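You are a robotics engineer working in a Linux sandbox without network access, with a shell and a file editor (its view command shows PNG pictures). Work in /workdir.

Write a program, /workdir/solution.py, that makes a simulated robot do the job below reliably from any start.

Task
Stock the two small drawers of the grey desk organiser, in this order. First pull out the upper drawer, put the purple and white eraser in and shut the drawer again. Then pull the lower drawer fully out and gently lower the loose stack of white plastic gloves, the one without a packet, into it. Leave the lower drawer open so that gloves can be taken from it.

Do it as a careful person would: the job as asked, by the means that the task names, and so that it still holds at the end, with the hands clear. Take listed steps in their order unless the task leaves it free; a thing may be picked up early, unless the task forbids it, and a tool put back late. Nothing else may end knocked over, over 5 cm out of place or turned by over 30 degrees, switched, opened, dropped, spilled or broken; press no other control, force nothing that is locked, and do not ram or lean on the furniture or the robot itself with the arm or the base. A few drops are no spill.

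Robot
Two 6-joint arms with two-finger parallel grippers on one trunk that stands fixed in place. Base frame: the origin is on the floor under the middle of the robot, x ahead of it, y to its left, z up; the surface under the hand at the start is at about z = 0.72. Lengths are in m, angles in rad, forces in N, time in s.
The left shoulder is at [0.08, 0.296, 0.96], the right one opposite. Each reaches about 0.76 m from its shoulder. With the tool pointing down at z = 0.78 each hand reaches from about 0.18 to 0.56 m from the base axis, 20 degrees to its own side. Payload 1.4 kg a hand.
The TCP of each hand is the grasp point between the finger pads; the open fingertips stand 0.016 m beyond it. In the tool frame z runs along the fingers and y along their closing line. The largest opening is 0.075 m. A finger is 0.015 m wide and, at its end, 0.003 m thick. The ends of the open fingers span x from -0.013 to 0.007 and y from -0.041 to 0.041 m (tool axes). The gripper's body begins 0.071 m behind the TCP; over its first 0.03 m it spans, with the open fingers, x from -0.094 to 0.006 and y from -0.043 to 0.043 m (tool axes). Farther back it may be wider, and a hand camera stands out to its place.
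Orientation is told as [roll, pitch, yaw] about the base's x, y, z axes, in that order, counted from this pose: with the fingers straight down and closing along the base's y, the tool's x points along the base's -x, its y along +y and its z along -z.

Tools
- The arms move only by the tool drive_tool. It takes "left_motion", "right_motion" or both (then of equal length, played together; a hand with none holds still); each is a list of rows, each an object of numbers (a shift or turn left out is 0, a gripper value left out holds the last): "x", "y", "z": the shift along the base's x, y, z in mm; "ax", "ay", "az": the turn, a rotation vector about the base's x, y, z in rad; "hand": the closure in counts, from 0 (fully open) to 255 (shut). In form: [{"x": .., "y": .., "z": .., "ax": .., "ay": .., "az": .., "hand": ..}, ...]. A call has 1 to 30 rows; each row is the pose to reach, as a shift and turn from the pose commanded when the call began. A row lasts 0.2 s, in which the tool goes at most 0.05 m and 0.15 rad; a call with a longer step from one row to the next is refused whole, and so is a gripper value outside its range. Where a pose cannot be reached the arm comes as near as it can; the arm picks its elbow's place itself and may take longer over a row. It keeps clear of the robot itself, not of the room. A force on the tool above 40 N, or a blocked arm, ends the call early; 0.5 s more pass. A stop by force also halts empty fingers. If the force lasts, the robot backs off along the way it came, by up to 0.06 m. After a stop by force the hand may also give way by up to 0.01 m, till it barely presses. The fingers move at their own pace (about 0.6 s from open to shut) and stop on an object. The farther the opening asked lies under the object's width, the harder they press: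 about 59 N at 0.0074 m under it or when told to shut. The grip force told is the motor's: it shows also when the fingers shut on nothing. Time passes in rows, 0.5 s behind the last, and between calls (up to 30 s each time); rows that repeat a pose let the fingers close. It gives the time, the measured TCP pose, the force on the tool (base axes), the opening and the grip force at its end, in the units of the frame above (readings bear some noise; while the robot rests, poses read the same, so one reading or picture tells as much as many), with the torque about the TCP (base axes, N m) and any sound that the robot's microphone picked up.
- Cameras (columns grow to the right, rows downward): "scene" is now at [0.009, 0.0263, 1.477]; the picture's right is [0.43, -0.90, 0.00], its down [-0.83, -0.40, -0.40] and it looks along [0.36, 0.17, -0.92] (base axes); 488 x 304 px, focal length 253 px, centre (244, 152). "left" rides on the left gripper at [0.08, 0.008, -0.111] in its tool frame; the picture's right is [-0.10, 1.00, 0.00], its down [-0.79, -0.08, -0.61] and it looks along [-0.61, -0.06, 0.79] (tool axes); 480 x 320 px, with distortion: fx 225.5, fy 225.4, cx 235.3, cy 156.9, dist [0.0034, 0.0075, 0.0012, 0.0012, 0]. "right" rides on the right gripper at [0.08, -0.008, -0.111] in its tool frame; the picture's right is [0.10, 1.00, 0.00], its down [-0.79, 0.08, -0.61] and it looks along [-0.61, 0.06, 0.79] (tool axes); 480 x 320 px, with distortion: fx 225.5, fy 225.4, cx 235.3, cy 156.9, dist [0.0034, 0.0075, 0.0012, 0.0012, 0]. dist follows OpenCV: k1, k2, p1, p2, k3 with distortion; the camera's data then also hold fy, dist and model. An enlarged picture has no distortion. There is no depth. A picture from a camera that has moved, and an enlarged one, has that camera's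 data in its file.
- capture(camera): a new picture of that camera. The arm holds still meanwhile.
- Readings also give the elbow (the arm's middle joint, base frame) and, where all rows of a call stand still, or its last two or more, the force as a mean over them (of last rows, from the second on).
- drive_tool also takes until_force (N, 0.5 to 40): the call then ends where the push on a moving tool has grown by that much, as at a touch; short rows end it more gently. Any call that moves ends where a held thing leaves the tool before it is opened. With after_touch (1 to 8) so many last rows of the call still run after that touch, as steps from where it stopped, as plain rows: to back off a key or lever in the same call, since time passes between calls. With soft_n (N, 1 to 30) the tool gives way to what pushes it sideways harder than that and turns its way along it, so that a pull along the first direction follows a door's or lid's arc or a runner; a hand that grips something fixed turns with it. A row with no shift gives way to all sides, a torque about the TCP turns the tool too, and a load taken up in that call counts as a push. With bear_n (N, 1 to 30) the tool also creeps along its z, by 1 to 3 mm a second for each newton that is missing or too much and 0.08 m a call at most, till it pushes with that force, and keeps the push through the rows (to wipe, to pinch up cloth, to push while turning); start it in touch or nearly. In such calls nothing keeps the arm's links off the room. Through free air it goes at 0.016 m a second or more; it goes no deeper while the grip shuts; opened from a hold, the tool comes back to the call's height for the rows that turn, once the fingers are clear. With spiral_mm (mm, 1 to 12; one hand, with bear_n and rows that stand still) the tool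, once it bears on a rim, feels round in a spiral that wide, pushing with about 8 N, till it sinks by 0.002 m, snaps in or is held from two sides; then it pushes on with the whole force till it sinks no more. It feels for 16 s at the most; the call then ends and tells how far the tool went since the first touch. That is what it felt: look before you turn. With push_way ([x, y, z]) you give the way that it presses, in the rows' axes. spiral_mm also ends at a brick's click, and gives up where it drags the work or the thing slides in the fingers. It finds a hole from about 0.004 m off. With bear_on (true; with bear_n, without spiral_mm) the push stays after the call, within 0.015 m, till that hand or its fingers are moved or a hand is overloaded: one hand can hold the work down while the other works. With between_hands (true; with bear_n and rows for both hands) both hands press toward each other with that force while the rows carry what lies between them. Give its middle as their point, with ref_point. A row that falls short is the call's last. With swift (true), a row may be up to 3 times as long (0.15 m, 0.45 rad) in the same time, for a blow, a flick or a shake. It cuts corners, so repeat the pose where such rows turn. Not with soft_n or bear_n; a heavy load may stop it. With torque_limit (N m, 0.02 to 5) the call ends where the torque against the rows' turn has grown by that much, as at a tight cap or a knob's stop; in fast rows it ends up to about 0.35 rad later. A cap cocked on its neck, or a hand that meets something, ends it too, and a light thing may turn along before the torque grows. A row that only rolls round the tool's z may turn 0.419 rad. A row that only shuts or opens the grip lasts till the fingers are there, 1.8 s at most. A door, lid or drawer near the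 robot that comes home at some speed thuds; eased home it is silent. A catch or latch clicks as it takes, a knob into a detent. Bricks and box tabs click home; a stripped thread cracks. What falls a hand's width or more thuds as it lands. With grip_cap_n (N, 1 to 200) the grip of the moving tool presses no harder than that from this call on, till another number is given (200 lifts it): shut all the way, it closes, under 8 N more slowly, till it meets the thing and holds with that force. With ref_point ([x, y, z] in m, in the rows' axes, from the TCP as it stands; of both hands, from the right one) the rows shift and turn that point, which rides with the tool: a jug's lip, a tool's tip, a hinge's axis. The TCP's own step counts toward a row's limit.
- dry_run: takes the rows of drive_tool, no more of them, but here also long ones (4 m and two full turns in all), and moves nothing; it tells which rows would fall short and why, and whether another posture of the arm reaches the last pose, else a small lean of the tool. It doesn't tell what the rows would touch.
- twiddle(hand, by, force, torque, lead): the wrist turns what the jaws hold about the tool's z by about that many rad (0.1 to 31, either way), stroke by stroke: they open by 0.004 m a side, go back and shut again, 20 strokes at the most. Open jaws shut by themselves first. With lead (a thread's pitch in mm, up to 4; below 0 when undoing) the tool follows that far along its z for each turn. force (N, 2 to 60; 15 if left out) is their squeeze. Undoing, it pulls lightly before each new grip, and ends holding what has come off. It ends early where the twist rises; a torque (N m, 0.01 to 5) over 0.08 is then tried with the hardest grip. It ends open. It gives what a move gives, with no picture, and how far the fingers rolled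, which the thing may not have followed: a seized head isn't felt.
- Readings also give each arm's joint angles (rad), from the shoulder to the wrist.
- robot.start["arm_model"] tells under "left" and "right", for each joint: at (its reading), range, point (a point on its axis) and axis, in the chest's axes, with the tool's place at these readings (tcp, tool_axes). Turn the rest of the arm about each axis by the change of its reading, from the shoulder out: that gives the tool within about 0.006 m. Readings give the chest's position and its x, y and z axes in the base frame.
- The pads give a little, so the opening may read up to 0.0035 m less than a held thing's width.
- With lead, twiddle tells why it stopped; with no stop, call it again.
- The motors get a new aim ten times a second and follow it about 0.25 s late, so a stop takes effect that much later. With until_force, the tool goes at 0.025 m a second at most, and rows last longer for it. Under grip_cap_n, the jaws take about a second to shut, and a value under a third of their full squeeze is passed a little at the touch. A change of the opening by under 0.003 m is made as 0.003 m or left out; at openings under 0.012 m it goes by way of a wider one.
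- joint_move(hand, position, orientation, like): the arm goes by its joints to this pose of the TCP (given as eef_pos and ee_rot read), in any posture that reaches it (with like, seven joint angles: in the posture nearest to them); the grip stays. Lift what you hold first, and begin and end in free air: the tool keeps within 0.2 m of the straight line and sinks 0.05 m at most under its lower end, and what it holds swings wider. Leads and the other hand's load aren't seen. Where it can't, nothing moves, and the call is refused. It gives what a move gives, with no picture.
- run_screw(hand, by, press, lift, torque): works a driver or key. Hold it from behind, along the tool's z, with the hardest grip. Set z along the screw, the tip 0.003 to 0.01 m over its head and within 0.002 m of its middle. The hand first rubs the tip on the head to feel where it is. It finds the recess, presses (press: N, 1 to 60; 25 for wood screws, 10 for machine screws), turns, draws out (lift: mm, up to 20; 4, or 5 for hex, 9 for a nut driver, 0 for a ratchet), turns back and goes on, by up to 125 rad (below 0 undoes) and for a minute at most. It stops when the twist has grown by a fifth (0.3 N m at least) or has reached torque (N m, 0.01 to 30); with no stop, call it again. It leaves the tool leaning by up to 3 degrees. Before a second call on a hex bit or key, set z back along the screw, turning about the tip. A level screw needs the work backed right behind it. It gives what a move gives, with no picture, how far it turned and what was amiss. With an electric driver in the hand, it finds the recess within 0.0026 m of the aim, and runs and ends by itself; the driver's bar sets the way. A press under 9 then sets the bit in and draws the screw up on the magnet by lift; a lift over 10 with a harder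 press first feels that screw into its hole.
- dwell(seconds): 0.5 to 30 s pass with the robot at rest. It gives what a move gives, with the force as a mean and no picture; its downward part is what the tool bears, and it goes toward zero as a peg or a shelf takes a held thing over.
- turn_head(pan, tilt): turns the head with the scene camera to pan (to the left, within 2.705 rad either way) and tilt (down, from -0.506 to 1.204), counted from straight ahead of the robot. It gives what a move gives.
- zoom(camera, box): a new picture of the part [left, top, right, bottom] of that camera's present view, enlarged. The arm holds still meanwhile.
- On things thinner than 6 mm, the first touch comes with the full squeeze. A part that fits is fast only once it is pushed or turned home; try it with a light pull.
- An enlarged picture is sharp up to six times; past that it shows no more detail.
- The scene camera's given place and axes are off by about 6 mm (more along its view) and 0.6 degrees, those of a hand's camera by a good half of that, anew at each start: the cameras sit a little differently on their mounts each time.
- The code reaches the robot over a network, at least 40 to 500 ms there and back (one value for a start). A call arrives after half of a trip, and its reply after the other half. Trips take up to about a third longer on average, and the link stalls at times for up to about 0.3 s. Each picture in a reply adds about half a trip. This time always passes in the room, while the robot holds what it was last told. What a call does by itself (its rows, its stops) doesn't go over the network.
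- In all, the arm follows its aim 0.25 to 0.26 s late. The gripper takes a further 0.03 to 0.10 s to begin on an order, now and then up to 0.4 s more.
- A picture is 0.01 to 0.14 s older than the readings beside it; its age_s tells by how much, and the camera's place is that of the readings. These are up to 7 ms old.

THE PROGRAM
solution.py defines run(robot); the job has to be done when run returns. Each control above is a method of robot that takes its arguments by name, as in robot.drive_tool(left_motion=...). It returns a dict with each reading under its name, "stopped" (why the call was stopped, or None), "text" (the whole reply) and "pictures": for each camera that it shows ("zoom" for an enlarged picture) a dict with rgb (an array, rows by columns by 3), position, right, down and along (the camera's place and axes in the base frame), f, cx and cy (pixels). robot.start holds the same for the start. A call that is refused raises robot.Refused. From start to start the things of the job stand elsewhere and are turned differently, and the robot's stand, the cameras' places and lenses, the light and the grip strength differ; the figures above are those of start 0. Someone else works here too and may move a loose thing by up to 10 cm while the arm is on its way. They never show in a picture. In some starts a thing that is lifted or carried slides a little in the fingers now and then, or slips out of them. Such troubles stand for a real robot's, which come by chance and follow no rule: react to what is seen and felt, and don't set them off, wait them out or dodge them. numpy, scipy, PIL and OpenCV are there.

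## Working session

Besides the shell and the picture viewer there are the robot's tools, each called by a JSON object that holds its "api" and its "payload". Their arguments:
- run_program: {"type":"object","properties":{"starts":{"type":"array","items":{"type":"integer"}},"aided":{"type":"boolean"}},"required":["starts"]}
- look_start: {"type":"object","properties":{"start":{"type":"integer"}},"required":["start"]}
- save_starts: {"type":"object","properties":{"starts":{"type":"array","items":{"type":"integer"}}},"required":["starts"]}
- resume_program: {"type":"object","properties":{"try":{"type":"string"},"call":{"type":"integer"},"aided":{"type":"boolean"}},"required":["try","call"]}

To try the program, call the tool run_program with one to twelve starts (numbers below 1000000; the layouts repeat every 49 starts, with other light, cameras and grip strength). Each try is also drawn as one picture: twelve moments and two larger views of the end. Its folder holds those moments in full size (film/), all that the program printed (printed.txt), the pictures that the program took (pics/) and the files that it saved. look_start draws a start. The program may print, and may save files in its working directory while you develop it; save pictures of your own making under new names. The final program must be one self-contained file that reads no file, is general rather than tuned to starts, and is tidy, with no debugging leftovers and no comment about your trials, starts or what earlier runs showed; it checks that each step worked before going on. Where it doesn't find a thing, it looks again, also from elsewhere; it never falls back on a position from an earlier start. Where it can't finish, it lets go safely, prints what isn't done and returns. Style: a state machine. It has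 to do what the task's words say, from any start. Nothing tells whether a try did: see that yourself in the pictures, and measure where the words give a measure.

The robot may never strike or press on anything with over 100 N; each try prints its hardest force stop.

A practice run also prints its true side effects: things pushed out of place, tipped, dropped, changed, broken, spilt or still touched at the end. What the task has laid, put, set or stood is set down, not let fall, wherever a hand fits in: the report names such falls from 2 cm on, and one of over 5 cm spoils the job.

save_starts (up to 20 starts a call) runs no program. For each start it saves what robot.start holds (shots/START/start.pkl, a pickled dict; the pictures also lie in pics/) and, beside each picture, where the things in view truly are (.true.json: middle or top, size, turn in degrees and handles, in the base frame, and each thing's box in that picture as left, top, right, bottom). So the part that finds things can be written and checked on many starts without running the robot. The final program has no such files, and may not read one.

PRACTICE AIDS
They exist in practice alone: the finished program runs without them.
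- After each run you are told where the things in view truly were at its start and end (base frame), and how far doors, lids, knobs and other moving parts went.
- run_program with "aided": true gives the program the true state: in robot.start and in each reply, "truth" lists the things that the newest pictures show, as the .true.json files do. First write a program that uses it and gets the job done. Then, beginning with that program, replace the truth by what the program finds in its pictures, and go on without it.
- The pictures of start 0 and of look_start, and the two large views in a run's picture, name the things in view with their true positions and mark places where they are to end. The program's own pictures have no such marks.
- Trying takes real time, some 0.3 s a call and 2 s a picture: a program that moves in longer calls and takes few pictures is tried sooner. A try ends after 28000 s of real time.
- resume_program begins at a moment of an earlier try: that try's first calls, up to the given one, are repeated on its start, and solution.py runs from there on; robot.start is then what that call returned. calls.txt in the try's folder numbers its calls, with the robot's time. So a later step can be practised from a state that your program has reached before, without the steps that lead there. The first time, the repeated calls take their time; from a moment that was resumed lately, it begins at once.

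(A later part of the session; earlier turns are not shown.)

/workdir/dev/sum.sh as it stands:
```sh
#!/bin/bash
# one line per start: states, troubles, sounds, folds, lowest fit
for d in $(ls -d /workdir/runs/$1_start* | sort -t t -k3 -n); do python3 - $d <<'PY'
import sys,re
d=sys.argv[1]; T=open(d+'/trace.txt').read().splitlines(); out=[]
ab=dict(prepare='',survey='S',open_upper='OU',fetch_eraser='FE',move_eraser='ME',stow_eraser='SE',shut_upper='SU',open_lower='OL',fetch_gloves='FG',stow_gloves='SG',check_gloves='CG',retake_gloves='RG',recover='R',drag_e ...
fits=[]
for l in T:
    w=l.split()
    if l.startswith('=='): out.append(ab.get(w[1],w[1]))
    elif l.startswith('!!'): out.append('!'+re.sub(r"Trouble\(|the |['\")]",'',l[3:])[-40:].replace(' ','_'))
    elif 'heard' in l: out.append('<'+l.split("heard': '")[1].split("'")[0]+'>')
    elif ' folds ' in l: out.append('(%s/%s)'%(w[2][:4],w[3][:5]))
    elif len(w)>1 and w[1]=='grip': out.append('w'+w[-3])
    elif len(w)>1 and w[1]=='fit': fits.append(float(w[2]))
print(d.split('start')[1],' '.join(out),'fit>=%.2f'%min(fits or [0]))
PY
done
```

View /workdir/tmp/a.png

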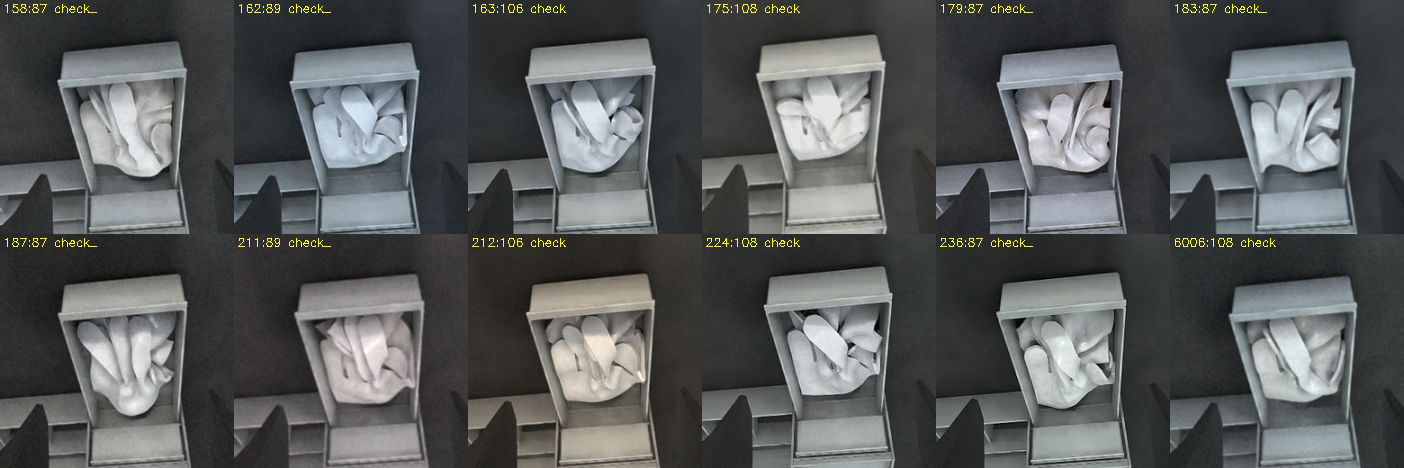

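{"api": "run_program", "payload": {"starts": [294,295,296,297,298,299,300,301,302,303,304,306]}}

```text
start 294: the program ran to its end; ended at 228 s after 89 calls; force stops 0; side effects: none; picture: runs/035_start294/film.png
truly, at the start (base frame, m): upper organiser drawer middle [0.645, 0.188, 0.789], slid to 0.0 (shut 0.0, open 0.145); eraser middle [0.382, 0.304, 0.726], turned 136.0 degrees; lower organiser drawer middle [0.645, 0.188, 0.739], slid to 0.0 (shut 0.0, open 0.145); loose stack of plastic gloves middle [0.403, -0.021, 0.723], its own corners [[0.336, -0.078, 0.722], [0.469, -0.08, 0.723], [0.459, 0.059, 0.723], [0.328, 0.039, 0.722]], 100% lying open; lower drawer top [0.646, 0.188, 0.728], turned -90.0 degrees; pen middle [0.588, -0.415, 0.725], turned -84.0 degrees; pen middle [0.618, -0.41, 0.725], turned -94.0 degrees; marker pen middle [0.653, -0.42, 0.729], turned -87.0 degrees; glue stick middle [0.7, -0.372, 0.768], turned -70.0 degrees; antiseptic tube middle [0.75, -0.455, 0.776], turned -120.0 degrees; lid middle [0.81, -0.445, 0.81], turned -130.0 degrees
truly, at the end (base frame, m): upper organiser drawer middle [0.644, 0.19, 0.789], slid to 0.0 (shut 0.0, open 0.145); eraser middle [0.624, 0.189, 0.786], turned 179.0 degrees; lower organiser drawer middle [0.499, 0.193, 0.739], slid to 0.145 (shut 0.0, open 0.145); loose stack of plastic gloves middle [0.485, 0.191, 0.742], its own corners [[0.427, 0.155, 0.732], [0.533, 0.147, 0.731], [0.511, 0.232, 0.731], [0.419, 0.235, 0.731]], 76% lying open; lower drawer top [0.5, 0.193, 0.728], turned -91.0 degrees; packet of large gloves middle [0.511, 0.592, 0.723], its own corners [[0.397, 0.5, 0.721], [0.513, 0.505, 0.72], [0.513, 0.68, 0.72], [0.399, 0.684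, 0.726]], 75% lying open
truly, parts that move: upper organiser drawer slides from 0 (shut) to 145 (open) mm: 0 at the start, 0 to 140 on the way, 0 at the end; lower organiser drawer slides from 0 (shut) to 145 (open) mm: 0 at the start, 0 to 145 on the way, 145 at the end
Done: the eraser is in the shut upper drawer and the gloves are in the open lower one.

start 295: the program ran to its end; ended at 221 s after 94 calls; force stops 0; side effects: none; picture: runs/035_start295/film.png
truly, at the start (base frame, m): upper organiser drawer middle [0.645, 0.188, 0.789], slid to 0.0 (shut 0.0, open 0.145); eraser middle [0.441, 0.406, 0.726], turned 25.0 degrees; lower organiser drawer middle [0.645, 0.188, 0.739], slid to 0.0 (shut 0.0, open 0.145); loose stack of plastic gloves middle [0.403, -0.021, 0.723], its own corners [[0.336, -0.078, 0.722], [0.469, -0.08, 0.723], [0.459, 0.059, 0.723], [0.328, 0.039, 0.722]], 100% lying open; lower drawer top [0.646, 0.188, 0.728], turned -90.0 degrees; pen middle [0.588, -0.415, 0.725], turned -84.0 degrees; pen middle [0.618, -0.41, 0.725], turned -94.0 degrees; marker pen middle [0.653, -0.42, 0.729], turned -87.0 degrees; glue stick middle [0.7, -0.372, 0.768], turned -70.0 degrees; antiseptic tube middle [0.75, -0.455, 0.776], turned -120.0 degrees; lid middle [0.81, -0.445, 0.81], turned -130.0 degrees
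truly, at the end (base frame, m): upper organiser drawer middle [0.647, 0.189, 0.789], slid to 0.0 (shut 0.0, open 0.145); eraser middle [0.623, 0.188, 0.786], turned -2.0 degrees; lower organiser drawer middle [0.502, 0.192, 0.739], slid to 0.145 (shut 0.0, open 0.145); loose stack of plastic gloves middle [0.493, 0.193, 0.739], its own corners [[0.432, 0.161, 0.731], [0.544, 0.147, 0.748], [0.533, 0.236, 0.731], [0.423, 0.231, 0.731]], 80% lying open; lower drawer top [0.503, 0.192, 0.728], turned -91.0 degrees; packet of large gloves middle [0.511, 0.592, 0.723], its own corners [[0.397, 0.5, 0.721], [0.513, 0.505, 0.72], [0.513, 0.68, 0.72], [0.399, 0.684, 0.726]], 75% lying open
truly, parts that move: upper organiser drawer slides from 0 (shut) to 145 (open) mm: 0 at the start, 0 to 139.8 on the way, 0 at the end; lower organiser drawer slides from 0 (shut) to 145 (open) mm: 0 at the start, 0 to 145 on the way, 145 at the end
Done: the eraser is in the shut upper drawer and the gloves are in the open lower one.

start 296: the program ran to its end; ended at 230 s after 95 calls; force stops 0; side effects: none; picture: runs/035_start296/film.png
truly, at the start (base frame, m): upper organiser drawer middle [0.695, 0.188, 0.789], slid to 0.0 (shut 0.0, open 0.145); eraser middle [0.454, 0.311, 0.726], turned 24.0 degrees; lower organiser drawer middle [0.695, 0.188, 0.739], slid to 0.0 (shut 0.0, open 0.145); loose stack of plastic gloves middle [0.453, -0.021, 0.723], its own corners [[0.386, -0.078, 0.722], [0.519, -0.08, 0.723], [0.509, 0.059, 0.723], [0.378, 0.039, 0.722]], 100% lying open; pen middle [0.638, -0.415, 0.725], turned -84.0 degrees; pen middle [0.668, -0.41, 0.725], turned -94.0 degrees; marker pen middle [0.703, -0.42, 0.729], turned -87.0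 degrees; glue stick middle [0.75, -0.372, 0.768], turned -70.0 degrees
truly, at the end (base frame, m): upper organiser drawer middle [0.7, 0.189, 0.789], slid to 0.0 (shut 0.0, open 0.145); eraser middle [0.674, 0.19, 0.786], turned -1.0 degrees; lower organiser drawer middle [0.555, 0.194, 0.739], slid to 0.145 (shut 0.0, open 0.145); loose stack of plastic gloves middle [0.547, 0.191, 0.739], its own corners [[0.486, 0.151, 0.731], [0.609, 0.148, 0.735], [0.582, 0.218, 0.731], [0.483, 0.24, 0.731]], 83% lying open; lower drawer top [0.556, 0.194, 0.728], turned -92.0 degrees; packet of large gloves middle [0.561, 0.592, 0.723], its own corners [[0.447, 0.5, 0.721], [0.563, 0.505, 0.72], [0.563, 0.68, 0.72], [0.449, 0.684, 0.726]], 75% lying open
truly, parts that move: upper organiser drawer slides from 0 (shut) to 145 (open) mm: 0 at the start, 0 to 140.2 on the way, 0 at the end; lower organiser drawer slides from 0 (shut) to 145 (open) mm: 0 at the start, 0 to 145 on the way, 145 at the end
Done: the eraser is in the shut upper drawer and the gloves are in the open lower one.

start 297: the program ran to its end; ended at 251 s after 105 calls; force stops 0; side effects: none; picture: runs/035_start297/film.png
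truly, at the start (base frame, m): upper organiser drawer middle [0.695, 0.238, 0.789], slid to 0.0 (shut 0.0, open 0.145); eraser middle [0.489, 0.5, 0.726], turned -8.0 degrees; lower organiser drawer middle [0.695, 0.238, 0.739], slid to 0.0 (shut 0.0, open 0.145); loose stack of plastic gloves middle [0.453, 0.029, 0.723], its own corners [[0.386, -0.028, 0.722], [0.519, -0.03, 0.723], [0.509, 0.109, 0.723], [0.378, 0.089, 0.722]], 100% lying open; lower drawer top [0.696, 0.238, 0.728], turned -90.0 degrees; pen middle [0.638, -0.365, 0.725], turned -84.0 degrees; pen middle [0.668, -0.36, 0.725], turned -94.0 degrees; marker pen middle [0.703, -0.37, 0.729], turned -87.0 degrees; glue stick middle [0.75, -0.322, 0.768], turned -70.0 degrees; antiseptic tube middle [0.8, -0.405, 0.776], turned -120.0 degrees
truly, at the end (base frame, m): upper organiser drawer middle [0.7, 0.24, 0.789], slid to 0.0 (shut 0.0, open 0.145); eraser middle [0.674, 0.24, 0.786], turned -2.0 degrees; lower organiser drawer middle [0.556, 0.246, 0.739], slid to 0.1447 (shut 0.0, open 0.145); loose stack of plastic gloves middle [0.543, 0.245, 0.739], its own corners [[0.478, 0.205, 0.731], [0.582, 0.2, 0.764], [0.585, 0.289, 0.731], [0.489, 0.293, 0.731]], 82% lying open; lower drawer top [0.557, 0.246, 0.728], turned -92.0 degrees; packet of large gloves middle [0.561, 0.642, 0.723], its own corners [[0.447, 0.55, 0.721], [0.563, 0.555, 0.72], [0.563, 0.73, 0.72], [0.449, 0.734, 0.726]], 75% lying open
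truly, parts that move: upper organiser drawer slides from 0 (shut) to 145 (open) mm: 0 at the start, 0 to 140.8 on the way, 0 at the end; lower organiser drawer slides from 0 (shut) to 145 (open) mm: 0 at the start, 0 to 145 on the way, 144.7 at the end
Trouble while pulling out the upper drawer: the fingers missed the lip.
Done: the eraser is in the shut upper drawer and the gloves are in the open lower one.

start 298: the program ran to its end; ended at 290 s after 107 calls; force stops 0; side effects: none; picture: runs/035_start298/film.png
truly, at the start (base frame, m): upper organiser drawer middle [0.645, 0.238, 0.789], slid to 0.0 (shut 0.0, open 0.145); eraser middle [0.526, 0.51, 0.726], turned 23.0 degrees; lower organiser drawer middle [0.645, 0.238, 0.739], slid to 0.0 (shut 0.0, open 0.145); loose stack of plastic gloves middle [0.403, 0.029, 0.723], its own corners [[0.336, -0.028, 0.722], [0.469, -0.03, 0.723], [0.459, 0.109, 0.723], [0.328, 0.089, 0.722]], 100% lying open; pen middle [0.588, -0.365, 0.725], turned -84.0 degrees; pen middle [0.618, -0.36, 0.725], turned -94.0 degrees; marker pen middle [0.653, -0.37, 0.729], turned -87.0 degrees; glue stick middle [0.7, -0.322, 0.768], turned -70.0 degrees; antiseptic tube middle [0.75, -0.405, 0.776], turned -120.0 degrees; lid middle [0.81, -0.395, 0.81], turned -130.0 degrees; pill bottle middle [0.81, -0.395, 0.768], turned -130.0 degrees
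truly, at the end (base frame, m): upper organiser drawer middle [0.647, 0.239, 0.789], slid to 0.0001 (shut 0.0, open 0.145); eraser middle [0.62, 0.239, 0.786], turned -2.0 degrees; lower organiser drawer middle [0.502, 0.241, 0.739], slid to 0.145 (shut 0.0, open 0.145); loose stack of plastic gloves middle [0.492, 0.239, 0.74], its own corners [[0.431, 0.198, 0.732], [0.551, 0.196, 0.732], [0.511, 0.277, 0.731], [0.422, 0.281, 0.731]], 76% lying open; lower drawer top [0.503, 0.241, 0.728], turned -91.0 degrees; packet of large gloves middle [0.511, 0.642, 0.723], its own corners [[0.397, 0.55, 0.721], [0.513, 0.555, 0.72], [0.513, 0.73, 0.72], [0.399, 0.734, 0.726]], 75% lying open; pen middle [0.588, -0.365, 0.725], turned -84.0 degrees
truly, parts that move: upper organiser drawer slides from 0 (shut) to 145 (open) mm: 0 at the start, 0 to 139 on the way, 0.1 at the end; lower organiser drawer slides from 0 (shut) to 145 (open) mm: 0 at the start, 0 to 145 on the way, 145 at the end
Trouble while pulling out the upper drawer: the fingers missed the lip.
Done: the eraser is in the shut upper drawer and the gloves are in the open lower one.

start 299: the program ran to its end; ended at 217 s after 89 calls; force stops 0; side effects: none; picture: runs/035_start299/film.png
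truly, at the start (base frame, m): upper organiser drawer middle [0.695, 0.188, 0.789], slid to 0.0 (shut 0.0, open 0.145); lower organiser drawer middle [0.695, 0.188, 0.739], slid to 0.0 (shut 0.0, open 0.145); loose stack of plastic gloves middle [0.453, -0.021, 0.723], its own corners [[0.386, -0.078, 0.722], [0.519, -0.08, 0.723], [0.509, 0.059, 0.723], [0.378, 0.039, 0.722]], 100% lying open; pen middle [0.638, -0.415, 0.725], turned -84.0 degrees; pen middle [0.668, -0.41, 0.725], turned -94.0 degrees; marker pen middle [0.703, -0.42, 0.729], turned -87.0 degrees; glue stick middle [0.75, -0.372, 0.768], turned -70.0 degrees; antiseptic tube middle [0.8, -0.455, 0.776], turned -120.0 degrees
truly, at the end (base frame, m): upper organiser drawer middle [0.693, 0.19, 0.789], slid to 0.0 (shut 0.0, open 0.145); eraser middle [0.668, 0.191, 0.786], turned 178.0 degrees; lower organiser drawer middle [0.548, 0.194, 0.739], slid to 0.145 (shut 0.0, open 0.145); loose stack of plastic gloves middle [0.54, 0.192, 0.742], its own corners [[0.487, 0.154, 0.731], [0.59, 0.148, 0.731], [0.582, 0.238, 0.734], [0.483, 0.24, 0.744]], 79% lying open; lower drawer top [0.549, 0.194, 0.728], turned -91.0 degrees
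truly, parts that move: upper organiser drawer slides from 0 (shut) to 145 (open) mm: 0 at the start, 0 to 140.2 on the way, 0 at the end; lower organiser drawer slides from 0 (shut) to 145 (open) mm: 0 at the start, 0 to 145 on the way, 145 at the end
Done: the eraser is in the shut upper drawer and the gloves are in the open lower one.

start 300: the program ran to its end; ended at 213 s after 90 calls; force stops 0; side effects: none; picture: runs/035_start300/film.png
truly, at the start (base frame, m): upper organiser drawer middle [0.695, 0.238, 0.789], slid to 0.0 (shut 0.0, open 0.145); eraser middle [0.536, 0.391, 0.726], turned 152.0 degrees; lower organiser drawer middle [0.695, 0.238, 0.739], slid to 0.0 (shut 0.0, open 0.145); loose stack of plastic gloves middle [0.453, 0.029, 0.723], its own corners [[0.386, -0.028, 0.722], [0.519, -0.03, 0.723], [0.509, 0.109, 0.723], [0.378, 0.089, 0.722]], 100% lying open; pen middle [0.638, -0.365, 0.725], turned -84.0 degrees; pen middle [0.668, -0.36, 0.725], turned -94.0 degrees; marker pen middle [0.703, -0.37, 0.729], turned -87.0 degrees; glue stick middle [0.75, -0.322, 0.768], turned -70.0 degrees; antiseptic tube middle [0.8, -0.405, 0.776], turned -120.0 degrees
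truly, at the end (base frame, m): upper organiser drawer middle [0.696, 0.24, 0.789], slid to 0.0 (shut 0.0, open 0.145); eraser middle [0.666, 0.24, 0.786], turned 179.0 degrees; lower organiser drawer middle [0.551, 0.243, 0.739], slid to 0.145 (shut 0.0, open 0.145); loose stack of plastic gloves middle [0.539, 0.241, 0.74], its own corners [[0.484, 0.2, 0.745], [0.594, 0.198, 0.75], [0.584, 0.264, 0.731], [0.477, 0.289, 0.744]], 82% lying open; lower drawer top [0.552, 0.243, 0.728], turned -91.0 degrees
truly, parts that move: upper organiser drawer slides from 0 (shut) to 145 (open) mm: 0 at the start, 0 to 140.3 on the way, 0 at the end; lower organiser drawer slides from 0 (shut) to 145 (open) mm: 0 at the start, 0 to 145 on the way, 145 at the end
Done: the eraser is in the shut upper drawer and the gloves are in the open lower one.

start 301: the program ran to its end; ended at 215 s after 91 calls; force stops 0; side effects: none; picture: runs/035_start301/film.png
truly, at the start (base frame, m): upper organiser drawer middle [0.645, 0.138, 0.789], slid to 0.0 (shut 0.0, open 0.145); eraser middle [0.616, 0.443, 0.726], turned 172.0 degrees; lower organiser drawer middle [0.645, 0.138, 0.739], slid to 0.0 (shut 0.0, open 0.145); loose stack of plastic gloves middle [0.403, -0.071, 0.723], its own corners [[0.336, -0.128, 0.722], [0.468, -0.131, 0.723], [0.459, 0.009, 0.723], [0.328, -0.011, 0.722]], 100% lying open
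truly, at the end (base frame, m): upper organiser drawer middle [0.645, 0.138, 0.789], slid to 0.0 (shut 0.0, open 0.145); eraser middle [0.619, 0.141, 0.786], turned 178.0 degrees; lower organiser drawer middle [0.5, 0.141, 0.739], slid to 0.145 (shut 0.0, open 0.145); loose stack of plastic gloves middle [0.488, 0.139, 0.742], its own corners [[0.453, 0.097, 0.731], [0.542, 0.097, 0.732], [0.524, 0.185, 0.734], [0.426, 0.187, 0.731]], 76% lying open; lower drawer top [0.501, 0.141, 0.728], turned -91.0 degrees; packet of large gloves middle [0.511, 0.542, 0.723], its own corners [[0.398, 0.449, 0.721], [0.513, 0.455, 0.72], [0.513, 0.63, 0.72], [0.399, 0.634, 0.726]], 75% lying open
truly, parts that move: upper organiser drawer slides from 0 (shut) to 145 (open) mm: 0 at the start, 0 to 141.2 on the way, 0 at the end; lower organiser drawer slides from 0 (shut) to 145 (open) mm: 0 at the start, 0 to 145 on the way, 145 at the end
Done: the eraser is in the shut upper drawer and the gloves are in the open lower one.

start 302: the program ran to its end; ended at 220 s after 89 calls; force stops 0; side effects: none; picture: runs/035_start302/film.png
truly, at the start (base frame, m): upper organiser drawer middle [0.645, 0.138, 0.789], slid to 0.0 (shut 0.0, open 0.145); eraser middle [0.318, 0.208, 0.726], turned -160.0 degrees; lower organiser drawer middle [0.645, 0.138, 0.739], slid to 0.0 (shut 0.0, open 0.145); loose stack of plastic gloves middle [0.403, -0.071, 0.723], its own corners [[0.336, -0.128, 0.722], [0.469, -0.13, 0.723], [0.459, 0.009, 0.723], [0.328, -0.011, 0.722]], 100% lying open
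truly, at the end (base frame, m): upper organiser drawer middle [0.644, 0.141, 0.789], slid to 0.0 (shut 0.0, open 0.145); eraser middle [0.623, 0.14, 0.786], turned 180.0 degrees; lower organiser drawer middle [0.499, 0.145, 0.739], slid to 0.145 (shut 0.0, open 0.145); loose stack of plastic gloves middle [0.486, 0.142, 0.739], its own corners [[0.422, 0.103, 0.731], [0.542, 0.1, 0.731], [0.51, 0.19, 0.736], [0.422, 0.192, 0.731]], 81% lying open; lower drawer top [0.5, 0.145, 0.728], turned -92.0 degrees; packet of large gloves middle [0.511, 0.542, 0.723], its own corners [[0.397, 0.45, 0.721], [0.513, 0.455, 0.72], [0.513, 0.63, 0.72], [0.399, 0.634, 0.726]], 75% lying open
truly, parts that move: upper organiser drawer slides from 0 (shut) to 145 (open) mm: 0 at the start, 0 to 141.7 on the way, 0 at the end; lower organiser drawer slides from 0 (shut) to 145 (open) mm: 0 at the start, 0 to 145 on the way, 145 at the end
Done: the eraser is in the shut upper drawer and the gloves are in the open lower one.

start 303: the program ran to its end; ended at 267 s after 105 calls; force stops 0; side effects: none; picture: runs/035_start303/film.png
truly, at the start (base frame, m): upper organiser drawer middle [0.695, 0.138, 0.789], slid to 0.0 (shut 0.0, open 0.145); eraser middle [0.673, 0.246, 0.726], turned -62.0 degrees; lower organiser drawer middle [0.695, 0.138, 0.739], slid to 0.0 (shut 0.0, open 0.145); loose stack of plastic gloves middle [0.453, -0.071, 0.723], its own corners [[0.386, -0.128, 0.722], [0.518, -0.131, 0.723], [0.509, 0.009, 0.723], [0.378, -0.011, 0.722]], 100% lying open
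truly, at the end (base frame, m): upper organiser drawer middle [0.693, 0.139, 0.789], slid to 0.0 (shut 0.0, open 0.145); eraser middle [0.669, 0.142, 0.786], turned -1.0 degrees; lower organiser drawer middle [0.548, 0.14, 0.739], slid to 0.145 (shut 0.0, open 0.145); loose stack of plastic gloves middle [0.537, 0.141, 0.741], its own corners [[0.493, 0.096, 0.739], [0.588, 0.095, 0.731], [0.567, 0.185, 0.732], [0.477, 0.186, 0.731]], 78% lying open; lower drawer top [0.549, 0.14, 0.728], turned -91.0 degrees
truly, parts that move: upper organiser drawer slides from 0 (shut) to 145 (open) mm: 0 at the start, 0 to 141.1 on the way, 0 at the end; lower organiser drawer slides from 0 (shut) to 145 (open) mm: 0 at the start, 0 to 145 on the way, 145 at the end
Done: the eraser is in the shut upper drawer and the gloves are in the open lower one.

start 304: the program ran to its end; ended at 231 s after 87 calls; force stops 0; side effects: none; picture: runs/035_start304/film.png
truly, at the start (base frame, m): upper organiser drawer middle [0.695, 0.238, 0.789], slid to 0.0 (shut 0.0, open 0.145); eraser middle [0.378, 0.22, 0.726], turned 56.0 degrees; lower organiser drawer middle [0.695, 0.238, 0.739], slid to 0.0 (shut 0.0, open 0.145); loose stack of plastic gloves middle [0.453, 0.029, 0.723], its own corners [[0.386, -0.028, 0.722], [0.519, -0.03, 0.723], [0.509, 0.109, 0.723], [0.378, 0.089, 0.722]], 100% lying open; lower drawer top [0.696, 0.238, 0.728], turned -90.0 degrees; pen middle [0.638, -0.365, 0.725], turned -84.0 degrees; pen middle [0.668, -0.36, 0.725], turned -94.0 degrees; marker pen middle [0.703, -0.37, 0.729], turned -87.0 degrees; glue stick middle [0.75, -0.322, 0.768], turned -70.0 degrees; antiseptic tube middle [0.8, -0.405, 0.776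], turned -120.0 degrees
truly, at the end (base frame, m): upper organiser drawer middle [0.694, 0.24, 0.789], slid to 0.0 (shut 0.0, open 0.145); eraser middle [0.668, 0.243, 0.786], turned -1.0 degrees; lower organiser drawer middle [0.549, 0.243, 0.739], slid to 0.145 (shut 0.0, open 0.145); loose stack of plastic gloves middle [0.541, 0.243, 0.741], its own corners [[0.483, 0.2, 0.732], [0.592, 0.198, 0.731], [0.576, 0.287, 0.731], [0.486, 0.288, 0.731]], 78% lying open; lower drawer top [0.55, 0.243, 0.728], turned -91.0 degrees; packet of large gloves middle [0.561, 0.642, 0.723], its own corners [[0.447, 0.55, 0.721], [0.563, 0.555, 0.72], [0.563, 0.73, 0.72], [0.449, 0.734, 0.726]], 75% lying open
truly, parts that move: upper organiser drawer slides from 0 (shut) to 145 (open) mm: 0 at the start, 0 to 139.4 on the way, 0 at the end; lower organiser drawer slides from 0 (shut) to 145 (open) mm: 0 at the start, 0 to 145 on the way, 145 at the end
Done: the eraser is in the shut upper drawer and the gloves are in the open lower one.

start 306: the program ran to its end; ended at 251 s after 89 calls; force stops 0; side effects: none; picture: runs/035_start306/film.png
truly, at the start (base frame, m): upper organiser drawer middle [0.645, 0.188, 0.789], slid to 0.0 (shut 0.0, open 0.145); eraser middle [0.286, 0.239, 0.726], turned -123.0 degrees; lower organiser drawer middle [0.645, 0.188, 0.739], slid to 0.0 (shut 0.0, open 0.145); loose stack of plastic gloves middle [0.403, -0.021, 0.723], its own corners [[0.336, -0.078, 0.722], [0.468, -0.081, 0.723], [0.459, 0.059, 0.723], [0.328, 0.039, 0.722]], 100% lying open
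truly, at the end (base frame, m): upper organiser drawer middle [0.643, 0.19, 0.789], slid to 0.0 (shut 0.0, open 0.145); eraser middle [0.618, 0.191, 0.786], turned 178.0 degrees; lower organiser drawer middle [0.498, 0.195, 0.739], slid to 0.145 (shut 0.0, open 0.145); loose stack of plastic gloves middle [0.487, 0.194, 0.741], its own corners [[0.437, 0.152, 0.738], [0.536, 0.149, 0.731], [0.527, 0.238, 0.733], [0.425, 0.241, 0.731]], 81% lying open; lower drawer top [0.499, 0.195, 0.728], turned -92.0 degrees; packet of large gloves middle [0.511, 0.592, 0.723], its own corners [[0.398, 0.499, 0.721], [0.513, 0.505, 0.72], [0.513, 0.68, 0.72], [0.399, 0.684, 0.726]], 75% lying open
truly, parts that move: upper organiser drawer slides from 0 (shut) to 145 (open) mm: 0 at the start, 0 to 140 on the way, 0 at the end; lower organiser drawer slides from 0 (shut) to 145 (open) mm: 0 at the start, 0 to 145 on the way, 145 at the end
Done: the eraser is in the shut upper drawer and the gloves are in the open lower one.
```

```bash
cd /workdir; dev/sum.sh 035
```

```text
294  S OU w3.2 FE w21.4 SE SU OL w3.8 FG w9.8 SG CG (0.41/0.000) fit>=0.57
295  S OU w3.4 FE FE w21.4 SE SU OL w3.1 FG w9.0 SG CG (0.22/0.001) fit>=0.56
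296  S OU w3.4 FE FE w21.4 SE SU OL w3.6 FG w10.1 SG CG (0.27/0.000) fit>=0.51
297  S OU w0.6 !fingers_missed_lip R S OU w3.4 FE w21.3 SE SU OL w4.2 FG w10.1 SG CG (0.27/0.000) fit>=0.55
298  S OU w0.0 !fingers_missed_lip R S OU w3.2 FE w21.3 SE SU OL w4.3 FG w10.5 SG CG (0.38/0.000) fit>=0.56
299  S OU w2.8 FE w21.2 SE SU OL w3.2 FG w8.0 SG CG (0.29/0.000) fit>=0.55
300  S OU w3.2 FE w21.3 SE SU OL w3.5 FG w8.9 SG CG (0.21/0.000) fit>=0.55
301  S OU w2.9 FE w21.3 SE SU OL w4.3 FG w10.2 SG CG (0.28/0.003) fit>=0.55
302  S OU w3.4 FE w22.1 SE SU OL w4.3 FG w10.8 SG CG (0.28/0.001) fit>=0.55
303  S FE DE S OU w3.3 FE w21.0 SE SU OL w4.2 FG w10.2 SG CG (0.25/0.000) fit>=0.52
304  S OU w2.9 FE w21.3 SE SU <thud> OL w3.6 FG w9.6 SG CG (0.27/0.000) fit>=0.58
306  S OU w3.3 FE w21.5 SE SU OL w4.3 FG w9.3 SG CG (0.31/0.001) fit>=0.55
```

```bash
cd /workdir; cat dev/build.sh; wc -l src/*.py; ls runs | tail -30
```

```text
#!/bin/bash
# build.sh [tail files...]
cd /workdir; cat src/*.py "$@" > solution.py; python3 -c "import ast;ast.parse(open('solution.py').read())" && wc -l solution.py
   77 src/a_geom.py
  126 src/b_models.py
  302 src/c_vision.py
  160 src/d_find.py
  261 src/e_arm.py
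  134 src/f_plan.py
  588 src/g_job.py
 1648 total
033_start100
033_start126
033_start6006
033_start64
033_start77
033_start89
034_start158
034_start162
034_start163
034_start175
034_start179
034_start183
034_start187
034_start211
034_start212
034_start224
034_start236
034_start6006
035_start294
035_start295
035_start296
035_start297
035_start298
035_start299
035_start300
035_start301
035_start302
035_start303
035_start304
035_start306
```

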